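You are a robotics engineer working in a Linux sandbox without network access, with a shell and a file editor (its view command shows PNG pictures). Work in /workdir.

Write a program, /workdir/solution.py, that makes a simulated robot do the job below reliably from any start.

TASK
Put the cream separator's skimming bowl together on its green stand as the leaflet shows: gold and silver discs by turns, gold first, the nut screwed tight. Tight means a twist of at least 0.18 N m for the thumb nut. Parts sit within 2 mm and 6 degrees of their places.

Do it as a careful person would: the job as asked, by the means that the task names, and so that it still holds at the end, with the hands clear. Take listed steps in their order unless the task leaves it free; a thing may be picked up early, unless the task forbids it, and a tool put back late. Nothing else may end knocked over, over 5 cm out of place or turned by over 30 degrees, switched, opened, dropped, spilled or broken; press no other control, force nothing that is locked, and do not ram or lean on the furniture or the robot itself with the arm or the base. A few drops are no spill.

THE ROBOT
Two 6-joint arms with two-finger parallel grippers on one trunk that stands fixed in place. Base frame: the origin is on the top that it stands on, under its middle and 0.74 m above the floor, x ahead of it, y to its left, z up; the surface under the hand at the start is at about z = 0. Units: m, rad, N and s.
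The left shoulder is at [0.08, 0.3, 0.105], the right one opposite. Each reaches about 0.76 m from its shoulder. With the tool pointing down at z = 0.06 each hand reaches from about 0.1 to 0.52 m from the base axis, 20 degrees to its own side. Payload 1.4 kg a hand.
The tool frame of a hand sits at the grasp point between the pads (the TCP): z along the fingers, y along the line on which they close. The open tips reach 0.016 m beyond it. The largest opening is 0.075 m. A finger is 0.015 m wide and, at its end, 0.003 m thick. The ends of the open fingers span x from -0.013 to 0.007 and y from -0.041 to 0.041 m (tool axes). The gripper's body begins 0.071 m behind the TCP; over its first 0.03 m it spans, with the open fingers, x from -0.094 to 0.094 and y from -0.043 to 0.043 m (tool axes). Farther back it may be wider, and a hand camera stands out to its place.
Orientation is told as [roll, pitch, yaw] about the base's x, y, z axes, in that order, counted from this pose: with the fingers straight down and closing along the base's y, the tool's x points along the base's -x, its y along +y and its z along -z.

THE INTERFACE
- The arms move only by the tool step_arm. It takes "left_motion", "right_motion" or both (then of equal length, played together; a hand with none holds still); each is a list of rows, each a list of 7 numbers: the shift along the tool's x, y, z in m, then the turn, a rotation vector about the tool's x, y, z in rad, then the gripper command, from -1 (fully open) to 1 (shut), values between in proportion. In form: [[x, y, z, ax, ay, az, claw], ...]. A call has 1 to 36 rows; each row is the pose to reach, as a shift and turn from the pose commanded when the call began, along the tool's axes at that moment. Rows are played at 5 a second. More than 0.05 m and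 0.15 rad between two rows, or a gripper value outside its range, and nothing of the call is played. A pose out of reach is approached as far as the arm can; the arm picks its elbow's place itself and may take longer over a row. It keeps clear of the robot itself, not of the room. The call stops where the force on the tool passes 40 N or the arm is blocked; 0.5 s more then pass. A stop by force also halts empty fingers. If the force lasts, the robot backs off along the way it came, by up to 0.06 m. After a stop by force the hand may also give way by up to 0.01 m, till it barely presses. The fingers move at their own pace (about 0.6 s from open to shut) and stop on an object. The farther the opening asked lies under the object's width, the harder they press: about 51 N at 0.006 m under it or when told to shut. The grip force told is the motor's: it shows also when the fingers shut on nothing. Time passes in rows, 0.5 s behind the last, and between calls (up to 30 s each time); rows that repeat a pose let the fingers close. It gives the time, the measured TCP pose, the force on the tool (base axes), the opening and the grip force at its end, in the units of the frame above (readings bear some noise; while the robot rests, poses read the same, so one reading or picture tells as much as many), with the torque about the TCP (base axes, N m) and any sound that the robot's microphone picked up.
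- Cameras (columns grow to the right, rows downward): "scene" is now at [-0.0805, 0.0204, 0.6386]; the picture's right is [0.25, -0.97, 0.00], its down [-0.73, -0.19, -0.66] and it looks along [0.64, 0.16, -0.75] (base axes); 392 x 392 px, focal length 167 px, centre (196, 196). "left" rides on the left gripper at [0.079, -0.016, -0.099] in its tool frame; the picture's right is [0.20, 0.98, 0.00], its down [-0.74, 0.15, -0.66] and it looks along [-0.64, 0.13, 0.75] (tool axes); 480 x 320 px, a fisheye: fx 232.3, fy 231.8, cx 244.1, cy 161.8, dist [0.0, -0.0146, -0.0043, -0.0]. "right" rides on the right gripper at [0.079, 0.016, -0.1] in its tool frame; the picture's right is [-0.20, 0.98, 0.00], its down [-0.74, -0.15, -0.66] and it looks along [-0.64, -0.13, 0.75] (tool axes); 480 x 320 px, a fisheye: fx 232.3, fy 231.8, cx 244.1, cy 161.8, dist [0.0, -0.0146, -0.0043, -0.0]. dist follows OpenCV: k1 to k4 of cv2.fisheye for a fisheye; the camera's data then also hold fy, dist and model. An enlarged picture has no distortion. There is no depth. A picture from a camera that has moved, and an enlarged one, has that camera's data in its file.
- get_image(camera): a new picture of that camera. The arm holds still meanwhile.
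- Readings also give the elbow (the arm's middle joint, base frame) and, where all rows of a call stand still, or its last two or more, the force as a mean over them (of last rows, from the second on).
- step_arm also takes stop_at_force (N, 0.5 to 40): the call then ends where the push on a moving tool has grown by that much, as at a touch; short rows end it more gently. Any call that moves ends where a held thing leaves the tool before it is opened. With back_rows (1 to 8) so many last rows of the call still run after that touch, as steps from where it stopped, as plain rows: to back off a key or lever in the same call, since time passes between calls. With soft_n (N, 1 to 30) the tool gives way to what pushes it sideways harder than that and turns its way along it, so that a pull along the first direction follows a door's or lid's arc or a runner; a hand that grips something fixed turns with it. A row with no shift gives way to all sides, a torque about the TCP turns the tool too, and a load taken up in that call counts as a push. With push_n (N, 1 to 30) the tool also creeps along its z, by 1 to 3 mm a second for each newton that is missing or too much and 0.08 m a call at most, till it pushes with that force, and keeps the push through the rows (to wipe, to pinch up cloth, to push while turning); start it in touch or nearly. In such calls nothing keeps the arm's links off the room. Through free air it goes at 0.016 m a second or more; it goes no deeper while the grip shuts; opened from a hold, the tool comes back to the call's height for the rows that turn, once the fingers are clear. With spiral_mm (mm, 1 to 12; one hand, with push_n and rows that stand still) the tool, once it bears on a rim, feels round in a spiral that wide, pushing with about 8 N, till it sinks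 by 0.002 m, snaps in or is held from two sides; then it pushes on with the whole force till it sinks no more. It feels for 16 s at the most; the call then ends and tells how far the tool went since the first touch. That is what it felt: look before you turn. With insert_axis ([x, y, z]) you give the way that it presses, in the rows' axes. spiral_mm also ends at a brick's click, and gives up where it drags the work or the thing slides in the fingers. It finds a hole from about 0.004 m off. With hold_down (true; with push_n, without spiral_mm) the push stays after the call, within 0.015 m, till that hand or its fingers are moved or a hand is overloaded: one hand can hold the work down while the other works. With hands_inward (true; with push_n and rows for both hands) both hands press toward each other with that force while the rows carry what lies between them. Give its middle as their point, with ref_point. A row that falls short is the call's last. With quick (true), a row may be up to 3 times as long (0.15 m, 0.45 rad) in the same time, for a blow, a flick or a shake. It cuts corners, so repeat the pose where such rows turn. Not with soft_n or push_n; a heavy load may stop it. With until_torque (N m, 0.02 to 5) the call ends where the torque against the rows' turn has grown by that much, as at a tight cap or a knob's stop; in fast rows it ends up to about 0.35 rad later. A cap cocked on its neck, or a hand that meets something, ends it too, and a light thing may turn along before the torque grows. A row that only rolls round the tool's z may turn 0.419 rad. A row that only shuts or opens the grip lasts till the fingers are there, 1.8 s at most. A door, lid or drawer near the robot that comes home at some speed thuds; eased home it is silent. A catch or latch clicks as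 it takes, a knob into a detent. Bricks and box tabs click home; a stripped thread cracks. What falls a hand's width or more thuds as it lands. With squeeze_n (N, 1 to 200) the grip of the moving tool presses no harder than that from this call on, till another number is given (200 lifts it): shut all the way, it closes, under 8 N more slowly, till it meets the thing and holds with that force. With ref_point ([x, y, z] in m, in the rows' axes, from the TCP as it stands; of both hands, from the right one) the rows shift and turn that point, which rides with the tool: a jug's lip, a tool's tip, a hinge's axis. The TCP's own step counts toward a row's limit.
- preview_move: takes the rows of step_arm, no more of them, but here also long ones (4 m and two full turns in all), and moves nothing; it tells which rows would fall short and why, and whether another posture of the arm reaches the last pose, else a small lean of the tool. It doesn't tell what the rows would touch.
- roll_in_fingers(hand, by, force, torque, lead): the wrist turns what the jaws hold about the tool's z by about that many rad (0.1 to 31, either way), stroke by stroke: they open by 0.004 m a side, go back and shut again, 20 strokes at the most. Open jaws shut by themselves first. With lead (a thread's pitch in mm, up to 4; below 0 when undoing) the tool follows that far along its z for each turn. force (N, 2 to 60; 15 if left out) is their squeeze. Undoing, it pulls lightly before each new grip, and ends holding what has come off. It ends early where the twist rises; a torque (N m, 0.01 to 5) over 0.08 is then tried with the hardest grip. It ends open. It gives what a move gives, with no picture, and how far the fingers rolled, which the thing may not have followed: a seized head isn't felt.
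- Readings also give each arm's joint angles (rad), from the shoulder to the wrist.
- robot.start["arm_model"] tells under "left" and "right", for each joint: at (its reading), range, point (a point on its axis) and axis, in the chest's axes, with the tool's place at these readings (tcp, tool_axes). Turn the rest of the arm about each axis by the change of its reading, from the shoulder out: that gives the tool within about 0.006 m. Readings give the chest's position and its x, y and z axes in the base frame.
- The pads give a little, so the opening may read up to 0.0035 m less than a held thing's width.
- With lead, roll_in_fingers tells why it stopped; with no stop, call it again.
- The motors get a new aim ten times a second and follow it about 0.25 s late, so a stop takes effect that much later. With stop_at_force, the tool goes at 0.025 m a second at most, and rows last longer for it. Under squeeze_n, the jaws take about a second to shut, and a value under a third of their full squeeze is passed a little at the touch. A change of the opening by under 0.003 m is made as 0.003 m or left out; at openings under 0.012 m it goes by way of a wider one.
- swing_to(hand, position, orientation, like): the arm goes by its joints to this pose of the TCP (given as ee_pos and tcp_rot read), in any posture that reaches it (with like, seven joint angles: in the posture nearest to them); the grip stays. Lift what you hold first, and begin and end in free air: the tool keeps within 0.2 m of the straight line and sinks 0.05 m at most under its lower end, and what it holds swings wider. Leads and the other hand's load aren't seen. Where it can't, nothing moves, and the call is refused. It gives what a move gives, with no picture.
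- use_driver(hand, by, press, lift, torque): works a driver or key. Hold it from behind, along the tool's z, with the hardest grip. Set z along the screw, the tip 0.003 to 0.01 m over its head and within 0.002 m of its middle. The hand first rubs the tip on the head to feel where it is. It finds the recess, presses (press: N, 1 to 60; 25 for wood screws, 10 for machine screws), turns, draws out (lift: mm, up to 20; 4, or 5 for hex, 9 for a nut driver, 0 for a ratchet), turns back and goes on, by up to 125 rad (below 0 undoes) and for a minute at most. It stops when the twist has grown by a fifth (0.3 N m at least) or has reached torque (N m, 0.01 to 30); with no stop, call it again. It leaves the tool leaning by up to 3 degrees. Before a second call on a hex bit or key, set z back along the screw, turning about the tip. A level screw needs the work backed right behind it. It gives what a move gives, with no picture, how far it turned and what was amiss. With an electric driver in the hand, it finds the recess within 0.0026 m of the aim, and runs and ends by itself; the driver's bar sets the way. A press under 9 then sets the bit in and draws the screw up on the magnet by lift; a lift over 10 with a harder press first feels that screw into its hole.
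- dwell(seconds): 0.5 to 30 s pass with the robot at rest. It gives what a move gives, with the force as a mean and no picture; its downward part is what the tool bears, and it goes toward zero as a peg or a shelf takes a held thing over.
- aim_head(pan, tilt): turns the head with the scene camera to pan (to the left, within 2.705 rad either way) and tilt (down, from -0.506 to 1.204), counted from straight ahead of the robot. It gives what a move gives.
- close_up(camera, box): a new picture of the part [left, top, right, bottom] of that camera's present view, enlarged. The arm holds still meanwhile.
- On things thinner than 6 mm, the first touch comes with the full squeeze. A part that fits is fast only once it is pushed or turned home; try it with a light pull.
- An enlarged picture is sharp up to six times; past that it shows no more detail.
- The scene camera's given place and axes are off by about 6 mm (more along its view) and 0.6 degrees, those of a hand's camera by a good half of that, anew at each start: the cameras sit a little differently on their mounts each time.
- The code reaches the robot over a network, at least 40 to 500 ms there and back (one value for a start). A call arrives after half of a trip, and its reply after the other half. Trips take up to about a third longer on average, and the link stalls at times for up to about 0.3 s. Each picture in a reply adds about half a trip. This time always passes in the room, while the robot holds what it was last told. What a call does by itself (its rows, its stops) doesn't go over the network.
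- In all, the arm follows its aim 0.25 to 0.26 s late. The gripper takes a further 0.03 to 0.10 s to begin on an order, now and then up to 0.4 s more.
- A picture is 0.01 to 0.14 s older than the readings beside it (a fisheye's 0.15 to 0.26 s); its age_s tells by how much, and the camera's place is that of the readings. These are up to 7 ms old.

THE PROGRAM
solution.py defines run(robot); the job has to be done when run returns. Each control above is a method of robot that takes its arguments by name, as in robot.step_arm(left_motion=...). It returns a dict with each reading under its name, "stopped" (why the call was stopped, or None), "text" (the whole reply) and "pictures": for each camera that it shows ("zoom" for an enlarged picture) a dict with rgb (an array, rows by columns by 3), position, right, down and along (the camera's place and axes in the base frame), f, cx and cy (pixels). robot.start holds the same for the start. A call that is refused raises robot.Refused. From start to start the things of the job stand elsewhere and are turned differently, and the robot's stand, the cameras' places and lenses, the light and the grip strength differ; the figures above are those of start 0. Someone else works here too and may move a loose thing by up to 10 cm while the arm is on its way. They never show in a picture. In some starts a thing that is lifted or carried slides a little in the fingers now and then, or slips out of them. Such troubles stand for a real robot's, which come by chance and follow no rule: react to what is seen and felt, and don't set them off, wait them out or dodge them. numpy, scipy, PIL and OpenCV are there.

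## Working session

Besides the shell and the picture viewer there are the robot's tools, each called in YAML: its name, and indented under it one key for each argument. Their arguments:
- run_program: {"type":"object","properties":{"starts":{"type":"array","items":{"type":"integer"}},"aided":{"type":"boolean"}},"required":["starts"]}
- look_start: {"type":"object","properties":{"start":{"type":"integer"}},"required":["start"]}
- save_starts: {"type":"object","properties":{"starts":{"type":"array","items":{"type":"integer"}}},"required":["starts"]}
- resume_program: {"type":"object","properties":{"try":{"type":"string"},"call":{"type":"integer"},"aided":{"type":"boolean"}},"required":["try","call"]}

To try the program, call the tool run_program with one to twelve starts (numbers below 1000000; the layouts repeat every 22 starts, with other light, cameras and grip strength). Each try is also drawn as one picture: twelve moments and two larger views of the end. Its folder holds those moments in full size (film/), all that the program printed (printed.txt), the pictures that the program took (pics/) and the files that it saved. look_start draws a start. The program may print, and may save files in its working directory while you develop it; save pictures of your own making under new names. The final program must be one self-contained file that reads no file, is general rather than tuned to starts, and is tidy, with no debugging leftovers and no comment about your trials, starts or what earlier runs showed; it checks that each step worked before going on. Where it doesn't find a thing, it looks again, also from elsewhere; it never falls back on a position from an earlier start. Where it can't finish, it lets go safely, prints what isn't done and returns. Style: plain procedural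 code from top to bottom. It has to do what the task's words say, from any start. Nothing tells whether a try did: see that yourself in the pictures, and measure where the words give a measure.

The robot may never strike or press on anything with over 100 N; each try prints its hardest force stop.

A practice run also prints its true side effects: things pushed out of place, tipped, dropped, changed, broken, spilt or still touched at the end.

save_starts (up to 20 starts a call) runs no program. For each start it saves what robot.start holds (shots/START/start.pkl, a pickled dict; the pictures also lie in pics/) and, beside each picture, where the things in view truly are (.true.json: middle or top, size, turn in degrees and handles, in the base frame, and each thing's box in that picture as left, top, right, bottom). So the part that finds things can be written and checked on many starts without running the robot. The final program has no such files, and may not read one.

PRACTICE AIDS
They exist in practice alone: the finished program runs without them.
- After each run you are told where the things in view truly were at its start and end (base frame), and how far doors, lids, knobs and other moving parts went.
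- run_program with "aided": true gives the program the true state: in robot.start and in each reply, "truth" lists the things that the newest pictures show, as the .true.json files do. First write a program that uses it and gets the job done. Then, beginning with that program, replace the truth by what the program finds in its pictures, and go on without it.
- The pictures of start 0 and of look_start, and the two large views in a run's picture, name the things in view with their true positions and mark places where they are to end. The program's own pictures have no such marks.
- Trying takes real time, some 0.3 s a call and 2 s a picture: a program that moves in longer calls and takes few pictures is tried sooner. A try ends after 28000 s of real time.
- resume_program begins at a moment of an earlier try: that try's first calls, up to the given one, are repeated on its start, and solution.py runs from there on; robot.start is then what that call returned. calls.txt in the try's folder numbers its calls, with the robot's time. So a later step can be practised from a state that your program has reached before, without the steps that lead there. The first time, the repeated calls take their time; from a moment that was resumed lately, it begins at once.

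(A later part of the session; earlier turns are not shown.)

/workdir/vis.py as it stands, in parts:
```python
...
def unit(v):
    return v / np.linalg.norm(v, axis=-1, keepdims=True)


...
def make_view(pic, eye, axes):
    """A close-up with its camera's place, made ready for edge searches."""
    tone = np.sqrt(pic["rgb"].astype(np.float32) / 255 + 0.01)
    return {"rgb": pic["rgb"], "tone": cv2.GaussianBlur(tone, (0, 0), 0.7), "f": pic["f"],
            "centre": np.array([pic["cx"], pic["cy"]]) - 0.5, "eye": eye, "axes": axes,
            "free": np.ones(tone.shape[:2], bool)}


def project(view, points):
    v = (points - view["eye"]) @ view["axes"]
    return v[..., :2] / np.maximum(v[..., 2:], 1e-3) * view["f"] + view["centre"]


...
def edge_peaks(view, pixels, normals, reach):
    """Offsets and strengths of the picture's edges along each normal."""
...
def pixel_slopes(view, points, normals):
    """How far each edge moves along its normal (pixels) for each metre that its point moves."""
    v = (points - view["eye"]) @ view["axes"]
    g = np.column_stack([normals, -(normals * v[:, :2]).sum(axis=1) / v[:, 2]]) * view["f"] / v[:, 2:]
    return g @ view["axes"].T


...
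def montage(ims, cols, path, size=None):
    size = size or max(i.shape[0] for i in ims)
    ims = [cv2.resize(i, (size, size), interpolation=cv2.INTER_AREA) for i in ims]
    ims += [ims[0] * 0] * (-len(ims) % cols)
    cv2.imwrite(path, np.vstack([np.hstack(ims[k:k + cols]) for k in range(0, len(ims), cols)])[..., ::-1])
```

```bash
cd /workdir && ls runs runs/* tmp | head -100 && cat cal7.py && cat cal1.py && cat tools_m.py
```

```text
runs:
002_start1
003_start1
004_start1
005_start0
005_start2
005_start3
005_start7
006_start2

runs/002_start1:
pics

runs/003_start1:
calls.txt
film
film.png
pics
printed.txt
solution.py

runs/004_start1:
calls.txt
film
film.png
log.pkl
pics
printed.txt
solution.py

runs/005_start0:
calls.txt
film
film.png
log.pkl
pics
printed.txt
solution.py

runs/005_start2:
calls.txt
film
film.png
log.pkl
pics
printed.txt
solution.py

runs/005_start3:
calls.txt
film
film.png
log.pkl
pics
printed.txt
solution.py

runs/005_start7:
calls.txt
film
film.png
log.pkl
pics
printed.txt
solution.py

runs/006_start2:
calls.txt
film
film.png
log.pkl
pics
printed.txt
solution.py

tmp:
a.png
b.png
fits.pkl
fits2.pkl
fits3.pkl
mount.pkl
from cal1 import *
import dev
from scipy.optimize import least_squares
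L=pickle.load(open('runs/006_start2/log.pkl','rb'))
# nominal mounts averaged over the starts
MT={}
for h in SIDE:
    C=[];A=[]
    for s in range(20):
        d=pickle.load(open(f'shots/{s}/start.pkl','rb'));p,R=dev.read(d,h);c=d['pictures'][h]
        C.append(R.T@(c['position']-p));A.append(R.T@np.c_[c['right'],c['down'],c['along']])
    MT[h]=np.mean(C,0),Rot.from_matrix(A).mean().as_matrix()
    print(h,np.round(MT[h][0],5),np.round(np.std(C,0),5),np.round(Rot.from_matrix(MT[h][1]).as_rotvec(),4))
pickle.dump(MT,open('tmp/mount.pkl','wb'))
C0,A0=MT['left'];data=[]
for i,sgn in [(20,-1),(24,-1),(25,1)]:
    pic=L[i]['pic'];rgb=cv2.GaussianBlur(pic['rgb'].astype(np.float32),(0,0),.8)
    m=((rgb[...,1]<(105 if sgn<0 else 78))&(rgb[...,0]>rgb[...,1])).astype(np.uint8)
    m=cv2.morphologyEx(m,cv2.MORPH_OPEN,np.ones((3,3)))
    c=max(cv2.findContours(m,0,1)[0],key=len)[:,0].astype(float)
    c=c[(c[:,1]<425)&(c[:,1]>255)&(c[:,0]>(115 if sgn<0 else 70))&(c[:,0]<300)]
    if i!=20: data.append((pic,sgn,c))
def poly(x,sgn):
    P=np.array([[x[0],0,x[1]],[x[2],0,x[3]],[x[4],0,16],[5,0,16],[x[5],x[6],x[7]],[x[8],x[9],x[10]],[x[11],x[12],x[13]]])
    P[:,1]=sgn*(37.5+P[:,1]);return P*1e-3
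def proj(pic,P,x):
    v=(P-C0-x[14:17]*1e-3)@A0@rv(x[17:20]);return v[:,:2]/v[:,2:]*pic['f']+[pic['cx']-.5,pic['cy']-.5]
def res(x):
    r=[]
    for pic,sgn,c in data:
        u=proj(pic,poly(x,sgn),x);a,b=u[:-1],u[1:]
        t=np.clip(((c[:,None]-a)*(b-a)).sum(2)/((b-a)**2).sum(1),0,1)
        r+=list(np.linalg.norm(c[:,None]-a-t[...,None]*(b-a),axis=2).min(1))
    return np.r_[r,(x-x0)[:17]*.7,x[17:]/.003,(x[[1,13]]-x0[[1,13]])*30]
x0=np.array([-18,0,-6,14.8,-4,5,1.2,16,5.5,2.3,14.5,7,7,-10,0,-2,0,0,0,0.])
def r0(d):
    x=x0.copy();x[14:17]=d
    return np.r_[proj(data[0][0],poly(x,-1),x)[3]-[275.2,272.4],proj(data[1][0],poly(x,1),x)[3]-[136,270]]
s=least_squares(r0,[0,0,0]);print(s.x,s.fun);x0[14:17]=s.x
s=least_squares(res,x0,loss="cauchy",f_scale=3);print(np.round(s.x,3).tolist(),np.sqrt(np.mean(s.fun**2)))
ims=[]
for pic,sgn,c in data:
    im=cv2.resize(pic['rgb'][230:470,80:320],None,fx=3,fy=3);u=(proj(pic,poly(s.x,sgn),s.x)-[80,230]+.5)*3
    cv2.polylines(im,[u.astype(int)],False,(0,255,255),1);ims.append(im)
montage(ims,2,'tmp/a.png',600)
import pickle,time,json
from vis import *
from kin import *
KIND={'plain disc':'disc','studded disc':'disc','dividing disc':'divider','distributor':'distributor','bowl hood':'hood','thumb nut':'nut','rubber ring':'ring','bowl stand':'stand','bowl':'stand','stand':'stand'}
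def pview(pic): return make_view(pic,np.array(pic['position']),np.c_[pic['right'],pic['down'],pic['along']])
def find(view,body,reach=.03):
    best=None
    for dz in (-.012,0,.012):
      for tl in ([0,0,0],[.2,0,0],[-.2,0,0],[0,.2,0],[0,-.2,0]) if body.get('tilted') else ([0,0,0],):
        b=dict(body,foot=body['foot']+unit(body['foot']-view['eye'])*dz,axis=turn(tl)@body['axis'])
        for g in likely_shifts(view,b,(),reach,2):
            f=fit_body(view,fit_body(view,g,blur=10))
            if best is None or f['score']>best['score']: best=f
    return best
def samples():
    S=[]
    for s in (0,3,7):
        for e in pickle.load(open(f'runs/005_start{s}/log.pkl','rb')):
            if 'obj' in e:
                o=e['obj'];S.append((e,KIND[o['name']],np.array([*o['centre'][:2],o['centre'][2]-o['size'][2]/2]),o['tilt']>0))
    P=dict(st=[.403,.051,0],hood=[.48,-.293,.008],dist=[.382,-.214,.008],nut=[.312,-.273,.008],div=[.474,-.077,.007],disc=[.286,.216,.018],d2=[.376,.217,.018],ring=[.287,-.214,.017],gd=[.249,.324,.008])
    L=pickle.load(open('runs/006_start2/log.pkl','rb'))
    for i,k in {1:'st',2:'st',3:'hood',5:'dist',6:'st',7:'st',8:'nut',10:'hood',11:'disc',12:'d2',13:'ring',16:'gd',17:'div'}.items():
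        S.append((L[i],KIND[L[i]['tag']],np.array(P[k]),k=='div'))
    return S
if __name__=='__main__':
    out=[];t=time.time()
    for e,k,p,tl in samples():
        v=pview(e['pic']);b=find(v,dict(shape=PROFILES[k],foot=p,axis=UP,kind=k,tilted=tl))
        out.append((e,k,p,tl,b))
    print(time.time()-t,len(out))
    pickle.dump(out,open('tmp/fits.pkl','wb'))
    for k in PROFILES:
        print(k,[round(o[4]['score'],2) for o in out if o[1]==k])
    ims=[]
    for k in PROFILES:
        ims+=[draw(pview(o[0]['pic']),[o[4]]) for o in out if o[1]==k][-3:]
    montage(ims[1:],5,'tmp/a.png',400)
import sys, numpy as np
from PIL import Image
# montage: out cols scale files...
out, cols, scale = sys.argv[1], int(sys.argv[2]), float(sys.argv[3])
ims=[Image.open(f).convert('RGB') for f in sys.argv[4:]]
ims=[i.resize((int(i.width*scale),int(i.height*scale)),Image.LANCZOS) for i in ims]
w=max(i.width for i in ims); h=max(i.height for i in ims)
rows=(len(ims)+cols-1)//cols
M=Image.new('RGB',(w*cols,h*rows))
for k,i in enumerate(ims): M.paste(i,((k%cols)*w,(k//cols)*h))
M.save(out)
```

look_start:
  start: 2

```text
clock: 0.0
left_ee_pos: [0.3995, 0.2968, 0.1302]
left_tcp_rot: [-0.009, -0.007, 0.009]
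left_contact_force: [-0.1, -0.5, -0.2]
left_wrist_torque: [0.0, 0.0, 0.03]
left_gripper_width: 0.075
left_gripper_force: 0.0
left_joint angles: [0.003, 0.433, 0.0, 1.274, 1.428, 1.562, 0.012]
left_elbow: [0.1908, 0.299, 0.345]
right_ee_pos: [0.3999, -0.297, 0.1305]
right_tcp_rot: [0.005, -0.009, -0.009]
right_contact_force: [-0.3, -0.8, 0.0]
right_wrist_torque: [0.0, -0.02, 0.01]
right_gripper_width: 0.075
right_gripper_force: 0.0
right_joint angles: [0.003, 0.435, 0.0, 1.271, 1.429, 1.566, 0.012]
right_elbow: [0.1911, -0.2989, 0.3439]
chest position: [-0.0, -0.0, 0.1049]
chest axes: [[1.0, 0.0, 0.0], [0.0, 1.0, 0.0], [0.0, 0.0, 1.0]]
head pan, tilt: [0.082, 0.826]
pictures: runs/007_start2/pics/000_scene.png, runs/007_start2/pics/000_right.png, runs/007_start2/pics/000_left.png
```

```bash
cd /workdir && python tools_m.py tmp/a.png 2 1.6 runs/007_start2/pics/000_scene.png runs/007_start2/pics/000_left.png runs/007_start2/pics/000_right.png && ls runs/005_start2/pics runs/006_start2/pics | head -80; cat runs/006_start2/calls.txt | head -20
```

```text
runs/005_start2/pics:
000_left.json
000_left.png
000_right.json
000_right.png
000_scene.json
000_scene.png
007_scene.json
007_scene.png
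008_zoom.json
008_zoom.png
009_zoom.json
009_zoom.png
010_zoom.json
010_zoom.png
011_zoom.json
011_zoom.png
012_zoom.json
012_zoom.png
016_zoom.json
016_zoom.png
017_zoom.json
017_zoom.png
019_zoom.json
019_zoom.png
020_zoom.json
020_zoom.png
022_zoom.json
022_zoom.png
023_zoom.json
023_zoom.png
026_zoom.json
026_zoom.png
027_zoom.json
027_zoom.png
029_zoom.json
029_zoom.png
030_zoom.json
030_zoom.png
032_zoom.json
032_zoom.png
033_zoom.json
033_zoom.png
036_zoom.json
036_zoom.png
037_zoom.json
037_zoom.png

runs/006_start2/pics:
000_left.json
000_left.png
000_right.json
000_right.png
000_scene.json
000_scene.png
003_zoom.json
003_zoom.png
004_zoom.json
004_zoom.png
005_zoom.json
005_zoom.png
006_zoom.json
006_zoom.png
007_zoom.json
007_zoom.png
008_zoom.json
008_zoom.png
012_zoom.json
012_zoom.png
013_zoom.json
013_zoom.png
014_zoom.json
014_zoom.png
015_zoom.json
015_zoom.png
016_zoom.json
016_zoom.png
021_zoom.json
021_zoom.png
022_zoom.json
1 2.0 s step_arm
2 3.4 s step_arm
3 3.6 s close_up
4 3.8 s close_up
5 4.0 s close_up
6 4.2 s close_up
7 4.4 s close_up
8 4.6 s close_up
9 6.1 s step_arm
10 7.3 s step_arm
11 7.4 s close_up
12 7.7 s close_up
13 7.8 s close_up
14 8.0 s close_up
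15 8.2 s close_up
16 9.1 s step_arm
17 10.8 s step_arm
18 11.6 s step_arm
19 11.7 s close_up
20 11.9 s close_up
```

View /workdir/tmp/a.png

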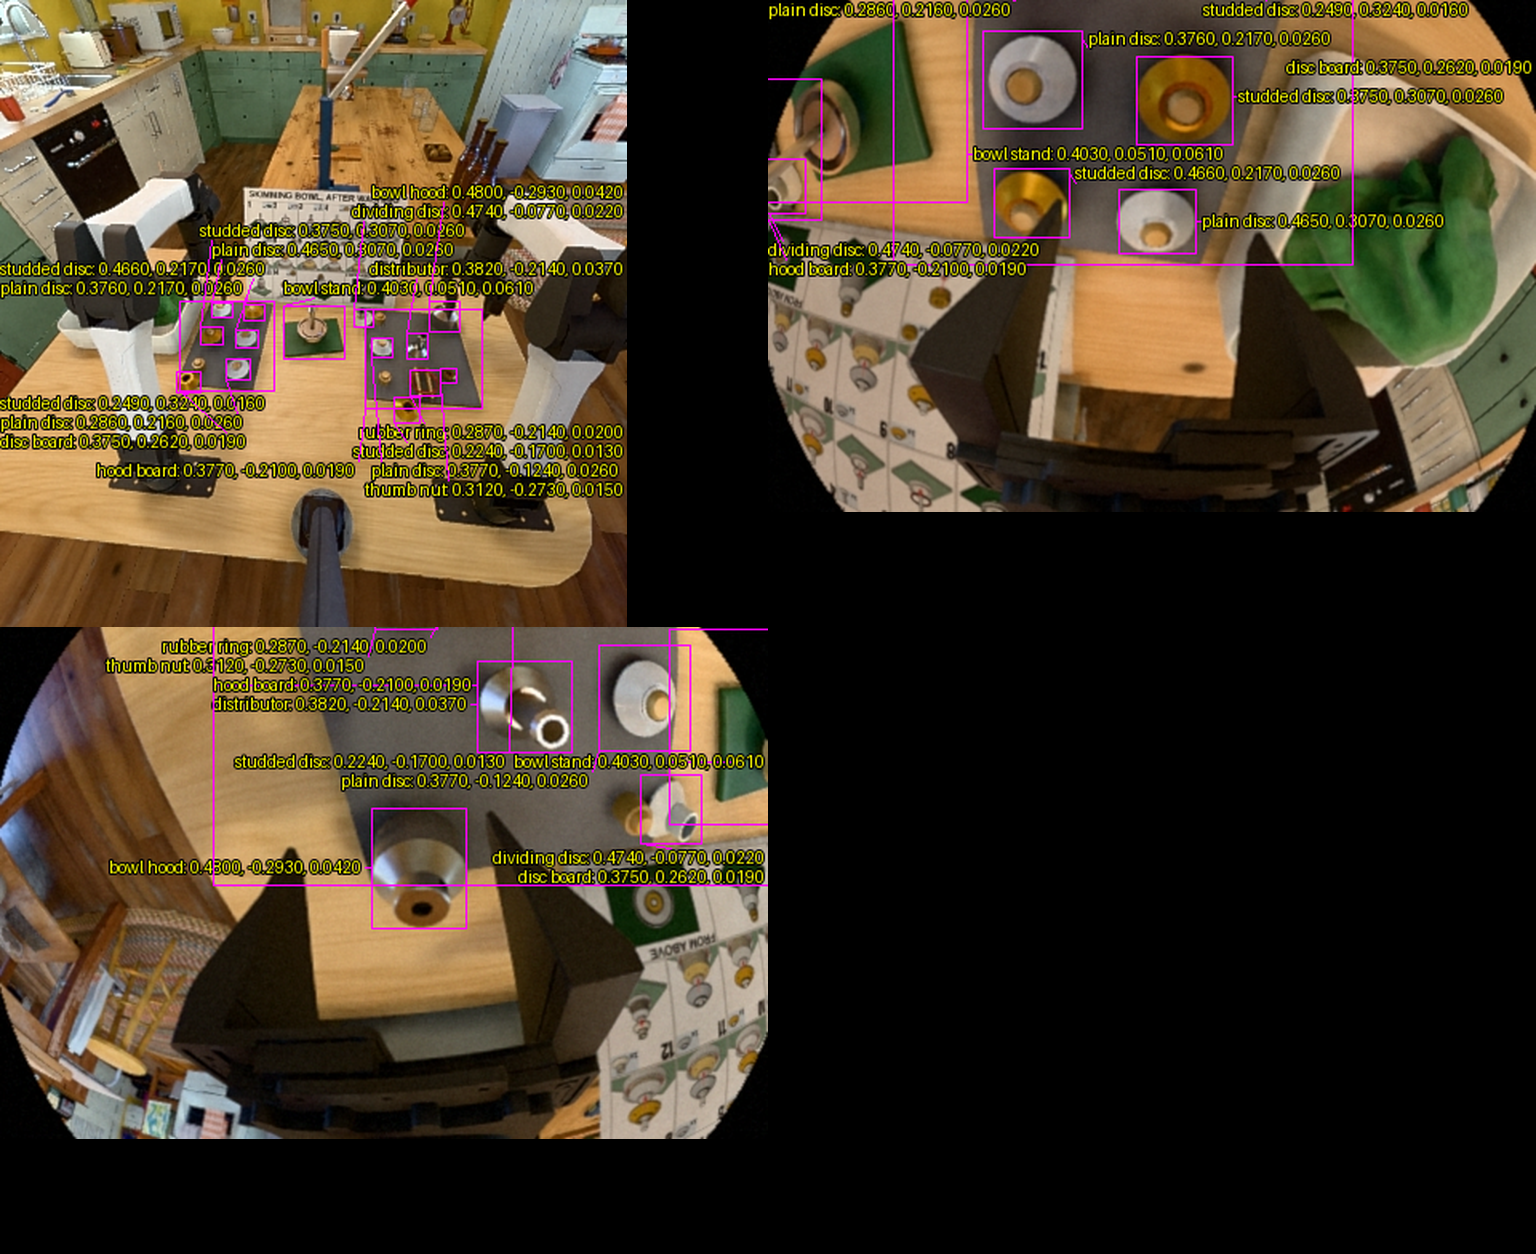

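```bash
cd /workdir && python tools_m.py tmp/a.png 5 0.7 $(ls runs/006_start2/pics/*zoom.png | head -25); ls runs/003_start1/pics runs/002_start1/pics
```

```text
runs/002_start1/pics:
000_left.json
000_left.png
000_right.json
000_right.png
000_scene.json
000_scene.png

runs/003_start1/pics:
000_left.json
000_left.png
000_right.json
000_right.png
000_scene.json
000_scene.png
001_zoom.json
001_zoom.png
002_zoom.json
002_zoom.png
003_zoom.json
003_zoom.png
004_zoom.json
004_zoom.png
005_zoom.json
005_zoom.png
006_zoom.json
006_zoom.png
007_zoom.json
007_zoom.png
008_zoom.json
008_zoom.png
009_scene.json
009_scene.png
```

View /workdir/tmp/a.png

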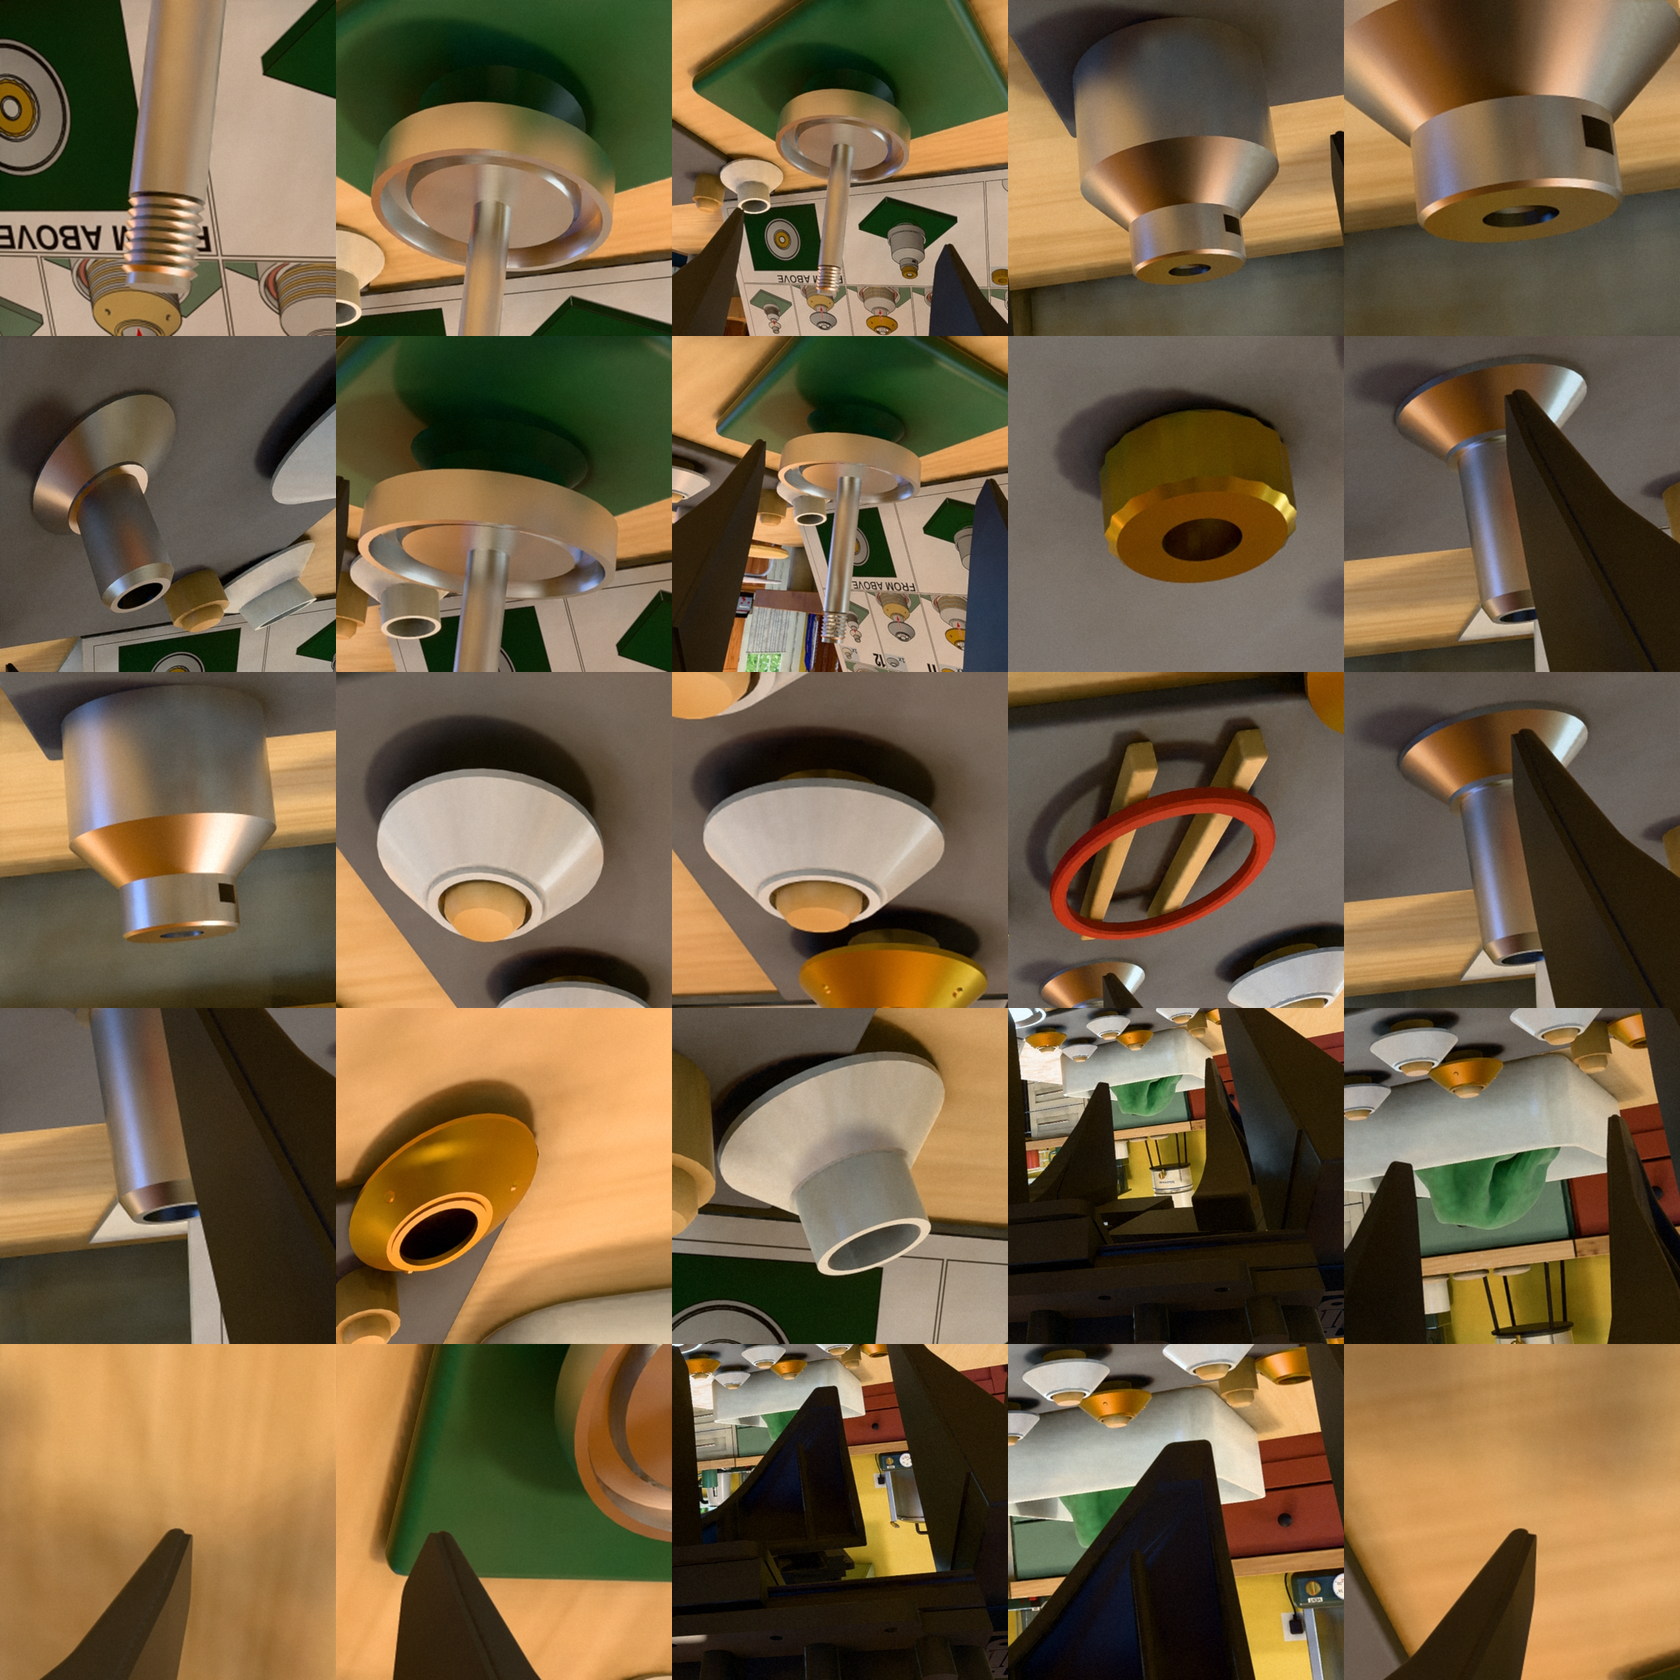

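```bash
cd /workdir && cat > tmp/x.py <<'E'
import pickle,numpy as np,sys
sys.path.insert(0,'.')
from vis import *
ims=[]
for s in (0,3,7):
    L=pickle.load(open(f'runs/005_start{s}/log.pkl','rb'))
    for e in L:
        if e['tag'] in('survey','fingers'):
            ims.append(e['pic']['rgb'])
            if s==0: print(e['tag'],e['cam'],e['box'],{k:v for k,v in e['pic'].items() if k!='rgb'})
print({k:v for k,v in L[5]['state'].items() if k not in('text','truth')})
print(L[5]['state']['text'][:900])
montage(ims,5,'tmp/a.png',392)
d=pickle.load(open('shots/0/start.pkl','rb'));print(d.keys())
import json
for o in json.load(open('shots/0/pics/000_scene.true.json'))['things'] if isinstance(json.load(open('shots/0/pics/000_scene.true.json')),dict) else json.load(open('shots/0/pics/000_scene.true.json')):
    if 'disc' not in o['name'] or 'board' in o['name']: print(o)
E
python tmp/x.py
```

```text
survey scene [85, 151, 176, 242] {'position': array([-8.400e-02,  1.000e-04,  6.306e-01]), 'right': array([ 6.e-04, -1.e+00,  0.e+00]), 'down': array([-8.136e-01, -5.000e-04, -5.814e-01]), 'along': array([ 5.814e-01,  3.000e-04, -8.136e-01]), 'f': 721.1, 'cx': 478.2, 'cy': 193.8, 'age_s': 0.049}
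survey scene [144, 151, 234, 242] {'position': array([-8.400e-02,  1.000e-04,  6.306e-01]), 'right': array([ 6.e-04, -1.e+00,  0.e+00]), 'down': array([-8.136e-01, -5.000e-04, -5.814e-01]), 'along': array([ 5.814e-01,  3.000e-04, -8.136e-01]), 'f': 721.1, 'cx': 226.2, 'cy': 193.8, 'age_s': 0.044}
survey scene [202, 151, 293, 242] {'position': array([-8.400e-02,  1.000e-04,  6.306e-01]), 'right': array([ 6.e-04, -1.e+00,  0.e+00]), 'down': array([-8.136e-01, -5.000e-04, -5.814e-01]), 'along': array([ 5.814e-01,  3.000e-04, -8.136e-01]), 'f': 721.1, 'cx': -25.8, 'cy': 193.8, 'age_s': 0.04}
fingers left [150, 80, 340, 240] {'position': array([0.19  , 0.4168, 0.2806]), 'right': array([-0.8709,  0.49  , -0.0364]), 'down': array([0.2738, 0.5455, 0.7922]), 'along': array([ 0.4081,  0.6799, -0.6093]), 'f': 527.7, 'cx': 237.4, 'cy': 244.9, 'age_s': 0.245}
fingers right [150, 80, 340, 240] {'position': array([ 0.1896, -0.4159,  0.2801]), 'right': array([0.872 , 0.4883, 0.034 ]), 'down': array([ 0.2757, -0.5471,  0.7903]), 'along': array([ 0.4045, -0.6798, -0.6118]), 'f': 527.7, 'cx': 237.4, 'cy': 244.9, 'age_s': 0.218}
{'stopped': None, 'clock': 11.4, 'left_ee_pos': [0.2209, 0.3623, 0.0994], 'left_tcp_rot': [-0.005, -0.204, 0.571], 'left_contact_force': [1.1, 0.5, 2.0], 'left_wrist_torque': [-0.03, 0.03, 0.01], 'left_gripper_width': 0.0749, 'left_gripper_force': 0.2, 'left_joint angles': [-0.384, -0.41, 0.0, 2.234, 1.115, 1.604, 0.183], 'left_elbow': [-0.0189, 0.2679, 0.3471], 'right_ee_pos': [0.2173, -0.03, 0.0994], 'right_tcp_rot': [-0.007, -0.185, 0.866], 'right_contact_force': [2.0, 3.4, 0.4], 'right_wrist_torque': [-0.03, 0.01, -0.06], 'right_gripper_width': 0.0749, 'right_gripper_force': 0.0, 'right_joint angles': [1.04, 0.154, 0.0, 1.745, 1.061, 1.609, 0.173], 'right_elbow':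 [0.0909, -0.2478, 0.3661], "left joints allow a turn about the tool's z of": [2.443, -2.094], "right joints allow a turn about the tool's z of": [1.92, -2.269], 'chest position': [-0.0002, -0.0, 0.1049], 'chest axes': [[1.0, 0.0, 0.0], [0.0, 1.0, 0.0], [0.0, 0.0, 1.0]], 'head pan, tilt': [0.0, 0.949]}
clock: 11.4
left_ee_pos: [0.2209, 0.3623, 0.0994]
left_tcp_rot: [-0.005, -0.204, 0.571]
left_contact_force: [1.1, 0.5, 2.0]
left_wrist_torque: [-0.03, 0.03, 0.01]
left_gripper_width: 0.0749
left_gripper_force: 0.2
left_joint angles: [-0.384, -0.41, 0.0, 2.234, 1.115, 1.604, 0.183]
left_elbow: [-0.0189, 0.2679, 0.3471]
right_ee_pos: [0.2173, -0.03, 0.0994]
right_tcp_rot: [-0.007, -0.185, 0.866]
right_contact_force: [2.0, 3.4, 0.4]
right_wrist_torque: [-0.03, 0.01, -0.06]
right_gripper_width: 0.0749
right_gripper_force: 0.0
right_joint angles: [1.04, 0.154, 0.0, 1.745, 1.061, 1.609, 0.173]
right_elbow: [0.0909, -0.2478, 0.3661]
left joints allow a turn about the tool's z of: [2.443, -2.094]
right joints allow a turn about the tool's z of: [1.92, -2.269]
chest position: [-0.0002, -0.0, 0.1049]
chest axes: [[1.0, 0.0, 0.0], [0.0, 1.0, 0.0], [0.0, 0.0, 1.0]]
head pan, tilt: [0.0, 0.949]
dict_keys(['stopped', 'text', 'clock', 'left_ee_pos', 'left_tcp_rot', 'left_contact_force', 'left_wrist_torque', 'left_gripper_width', 'left_gripper_force', 'left_joint angles', 'left_elbow', 'right_ee_pos', 'right_tcp_rot', 'right_contact_force', 'right_wrist_torque', 'right_gripper_width', 'right_gripper_force', 'right_joint angles', 'right_elbow', 'chest position', 'chest axes', 'head pan, tilt', 'pictures', 'arm_model'])
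{'name': 'bowl stand', 'centre': [0.441, 0.136, 0.061], 'size': [0.15, 0.11, 0.121], 'yaw': -84.0, 'tilt': 0, 'foot_top_z': [0.0, 0.121], 'box': [184, 183, 217, 211]}
{'name': 'rubber ring', 'centre': [0.287, -0.114, 0.02], 'size': [0.064, 0.062, 0.005], 'yaw': -90.0, 'tilt': 0, 'foot_top_z': [0.017, 0.022], 'box': [244, 231, 260, 246]}
{'name': 'distributor', 'centre': [0.39, -0.106, 0.037], 'size': [0.049, 0.049, 0.058], 'yaw': -19.0, 'tilt': 0, 'foot_top_z': [0.008, 0.066], 'box': [245, 209, 256, 223]}
{'name': 'bowl hood', 'centre': [0.474, -0.199, 0.042], 'size': [0.063, 0.063, 0.067], 'yaw': 169.0, 'tilt': 0, 'foot_top_z': [0.008, 0.075], 'box': [264, 196, 281, 214]}
{'name': 'thumb nut', 'centre': [0.303, -0.196, 0.015], 'size': [0.03, 0.03, 0.014], 'yaw': 149.0, 'tilt': 0, 'foot_top_z': [0.008, 0.022], 'box': [268, 236, 277, 244]}
{'name': 'disc board', 'centre': [0.36, 0.348, 0.019], 'size': [0.18, 0.27, 0.038], 'yaw': -95.0, 'tilt': 0, 'foot_top_z': [0.0, 0.038], 'box': [136, 182, 182, 233]}
{'name': 'hood board', 'centre': [0.377, -0.11, 0.019], 'size': [0.25, 0.27, 0.038], 'yaw': -90.0, 'tilt': 0, 'foot_top_z': [0.0, 0.038], 'box': [218, 194, 283, 258]}
```

View /workdir/tmp/a.png

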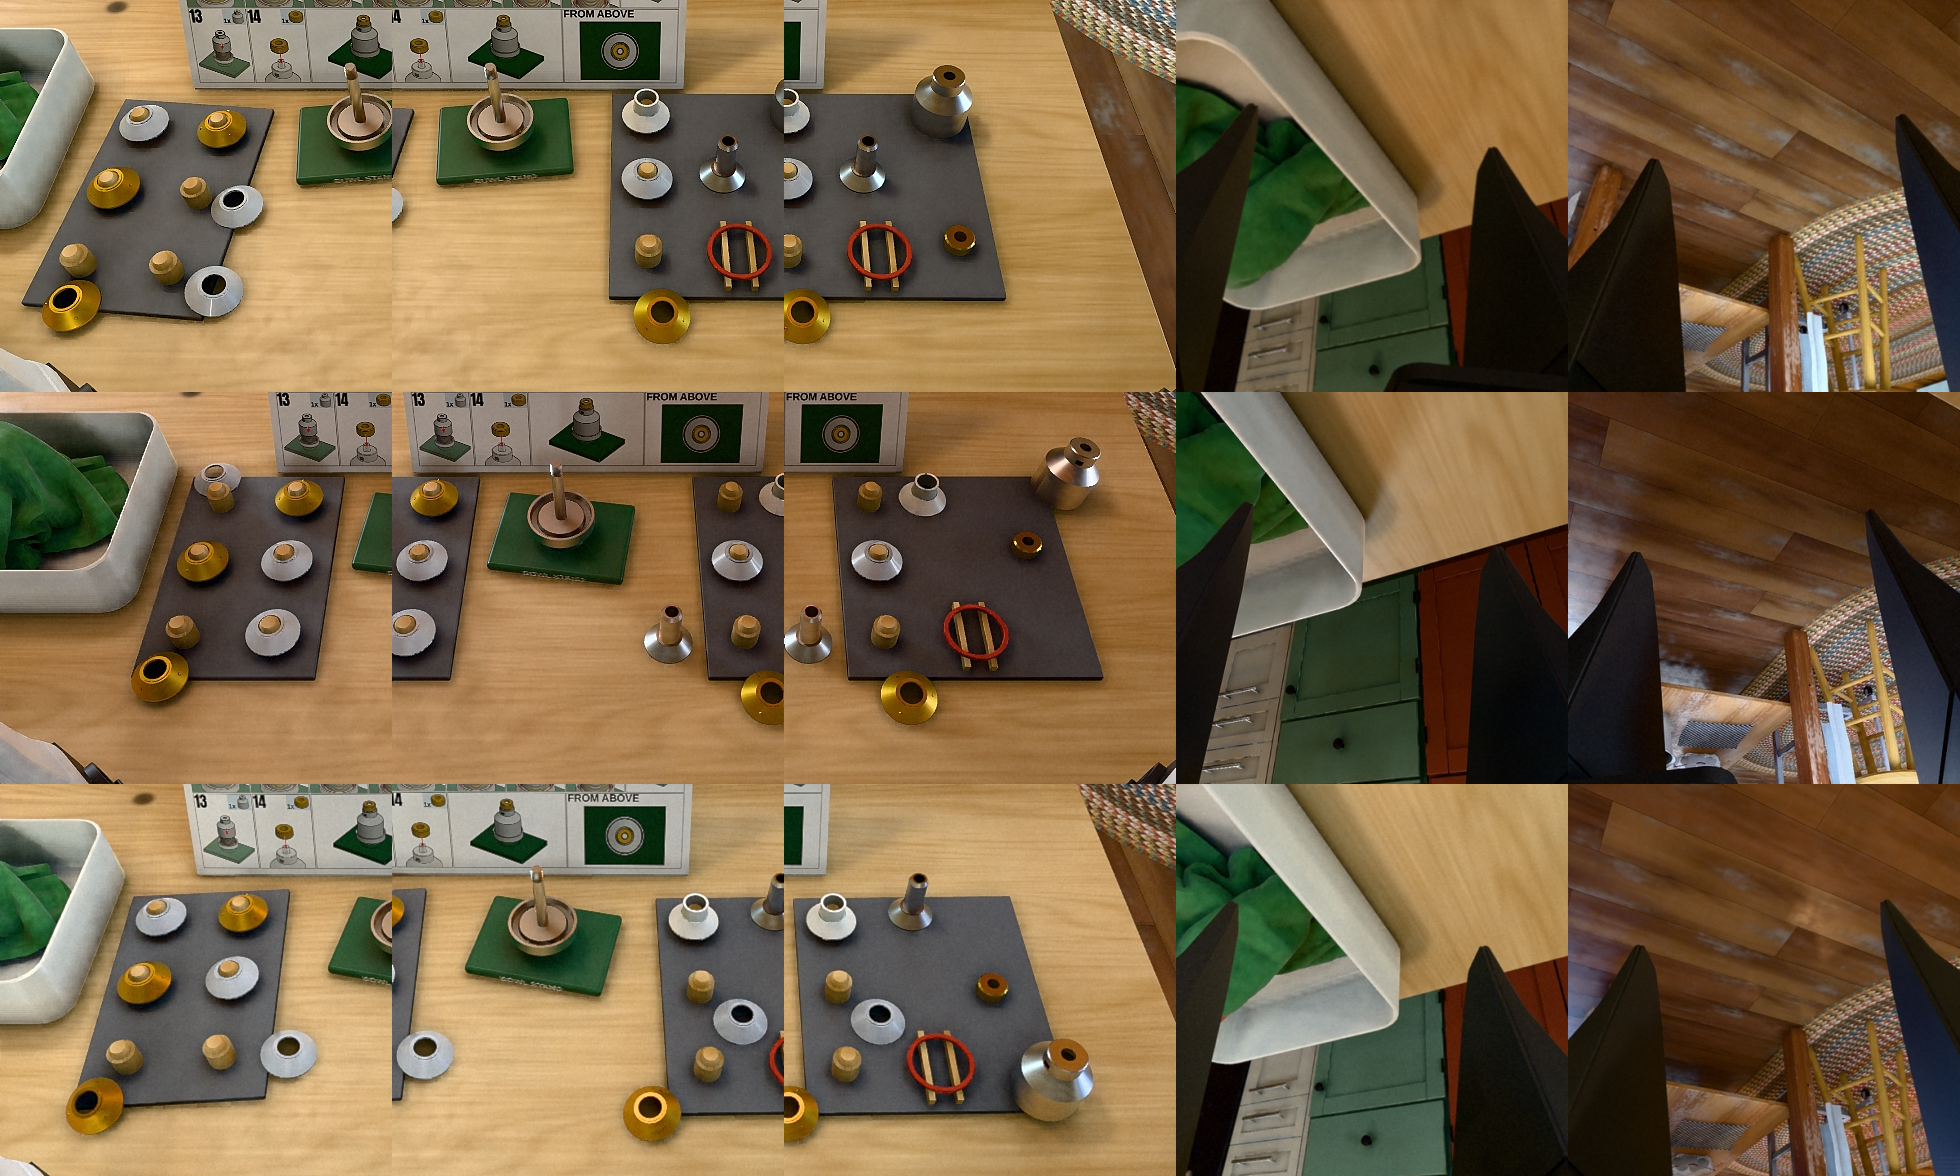

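```bash
cd /workdir && cat > tmp/x.py <<'E'
import pickle,numpy as np,sys
sys.path.insert(0,'.')
from vis import *
MT=pickle.load(open('tmp/mount.pkl','rb'))
TIP=np.array([(-19.46,0,0),(-5.95,0,15.28),(-4.79,0,16),(5,0,16),(6.07,1.87,15.67),(5.9,2.82,14.99),(5.7,7.37,-10)])
def tip_fit(pic,h,width):
    v=make_view(pic,*MT[h])
    pts=[];ways=[]
    for sg in(-1,1):
        P=TIP*[1,sg,1]*1e-3+[0,sg*width/2,0]
        for a,b in zip(P,P[1:]):
            n=max(2,int(np.linalg.norm(b-a)/.0008));s=(np.arange(n)+.5)/n
            pts.append(a+s[:,None]*(b-a));ways.append(np.tile(unit(b-a),(n,1)))
    pts=np.vstack(pts);ways=np.vstack(ways)
    best=(0,None)
    g0=np.arange(-8,8.1,2)*1e-3
    for dx in g0:
      for dy in g0:
        sh=np.array([dx,dy,0.])
        for sig in(5,2.5,1.2,1.2):
            px=project(v,pts+sh);nr=unit(project(v,pts+sh+1e-4*ways)-px)[:,::-1]*[1,-1]
            off,st=edge_peaks(v,px,nr,int(2.5*sig)+2);g=pixel_slopes(v,pts+sh,nr)
            m=st*np.exp(-.5*(off/sig)**2);sc=m.max(1).mean();m=m/(m.sum(1)+.15)[:,None]/(8*sig*sig)
            sh=sh+np.linalg.solve(g.T@(g*m.sum(1)[:,None])+np.eye(3)/.005**2,g.T@(m*off).sum(1)-sh/.005**2)
        if sc>best[0]: best=(sc,sh)
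    return v,pts,best
ims=[]
for s in (0,2,3,7):
    L=pickle.load(open(f'runs/005_start{s}/log.pkl','rb'))
    for e in L:
        if e['tag']=='fingers':
            v,pts,(sc,sh)=tip_fit(e['pic'],e['cam'],.075);print(s,e['cam'],round(sc,2),np.round(-sh*1e3,2),e['state'][e['cam']+'_gripper_width'])
            im=cv2.resize((255*(v['rgb']/255.)**.5).astype(np.uint8),None,fx=2,fy=2)
            for u in project(v,pts+sh): cv2.circle(im,tuple(((u+.5)*2).astype(int)),1,(0,255,255),-1)
            ims.append(im)
montage(ims,4,'tmp/a.png',480)
E
python tmp/x.py
```

```text
0 left 0.86 [-3.13 -0.92 -3.93] 0.0751
0 right 0.97 [-0.96 -4.64  1.95] 0.0751
2 left 0.88 [ 2.9  -1.57 -0.47] 0.075
2 right 0.9 [-0.46 -0.02 -2.63] 0.075
3 left 0.88 [-4.51 -0.62  1.92] 0.0749
3 right 0.94 [ 1.34  3.58 -3.  ] 0.0749
7 left 0.93 [-1.93  3.32  3.64] 0.0749
7 right 0.9 [-1.49 -0.16  2.51] 0.0749
```

View /workdir/tmp/a.png

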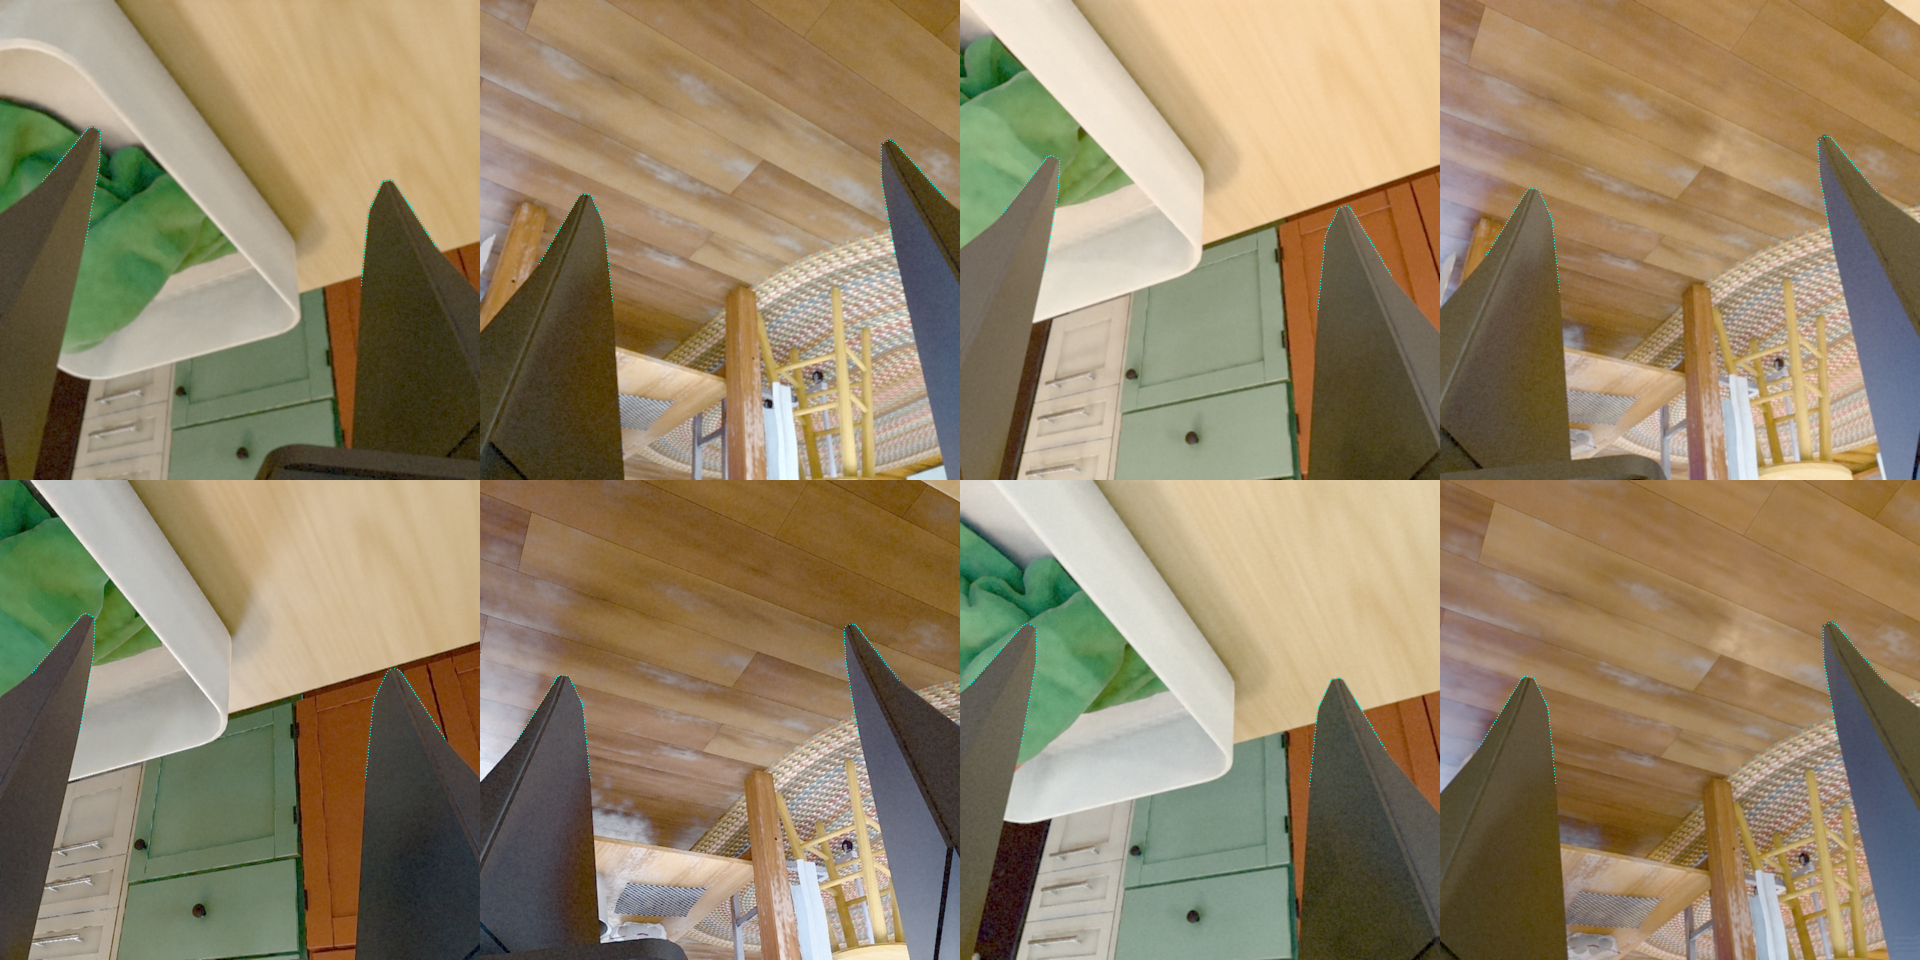

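```bash
cd /workdir
cat > tmp/x.py <<'E'
import pickle,numpy as np,sys
sys.path.insert(0,'.')
from vis import *
MT=pickle.load(open('tmp/mount.pkl','rb'))
SEC=[(16,-5,6,2.5),(0,-19.5,6,5.6),(-10,-28,6,7.4),(-30,-46,6,16),(-55,-66,6,27),(-71,-70,6,27)]
ims=[]
for s,h,sh in [(2,'left',[2.9,-1.57,-.47]),(7,'right',[-1.49,-.16,2.51])]:
    d=pickle.load(open(f'shots/{s}/start.pkl','rb'));im=d['pictures'][h]['rgb'];im=cv2.resize((255*(im/255.)**.45).astype(np.uint8),None,fx=2,fy=2)
    def pr(P):
        v=(P*1e-3-MT[h][0]-np.array(sh)*1e-3)@MT[h][1];th=np.arccos(unit(v)[:,2]);th=th*(1-.0146*th**4-.0043*th**6)
        return ((unit(v[:,:2])*th[:,None]*232+[244.1,161.8])*2).astype(np.int32)
    for sg in(-1,1):
        for z,x0,x1,u in SEC:
            cv2.polylines(im,[pr(np.array([[x0,sg*37.5,z],[x1,sg*37.5,z],[x1,sg*(37.5+u),z]]))],False,(0,255,255),1)
    ims.append(im)
cv2.imwrite('tmp/a.png',np.hstack(ims)[...,::-1])
E
python tmp/x.py
```

```text
(no output)
```

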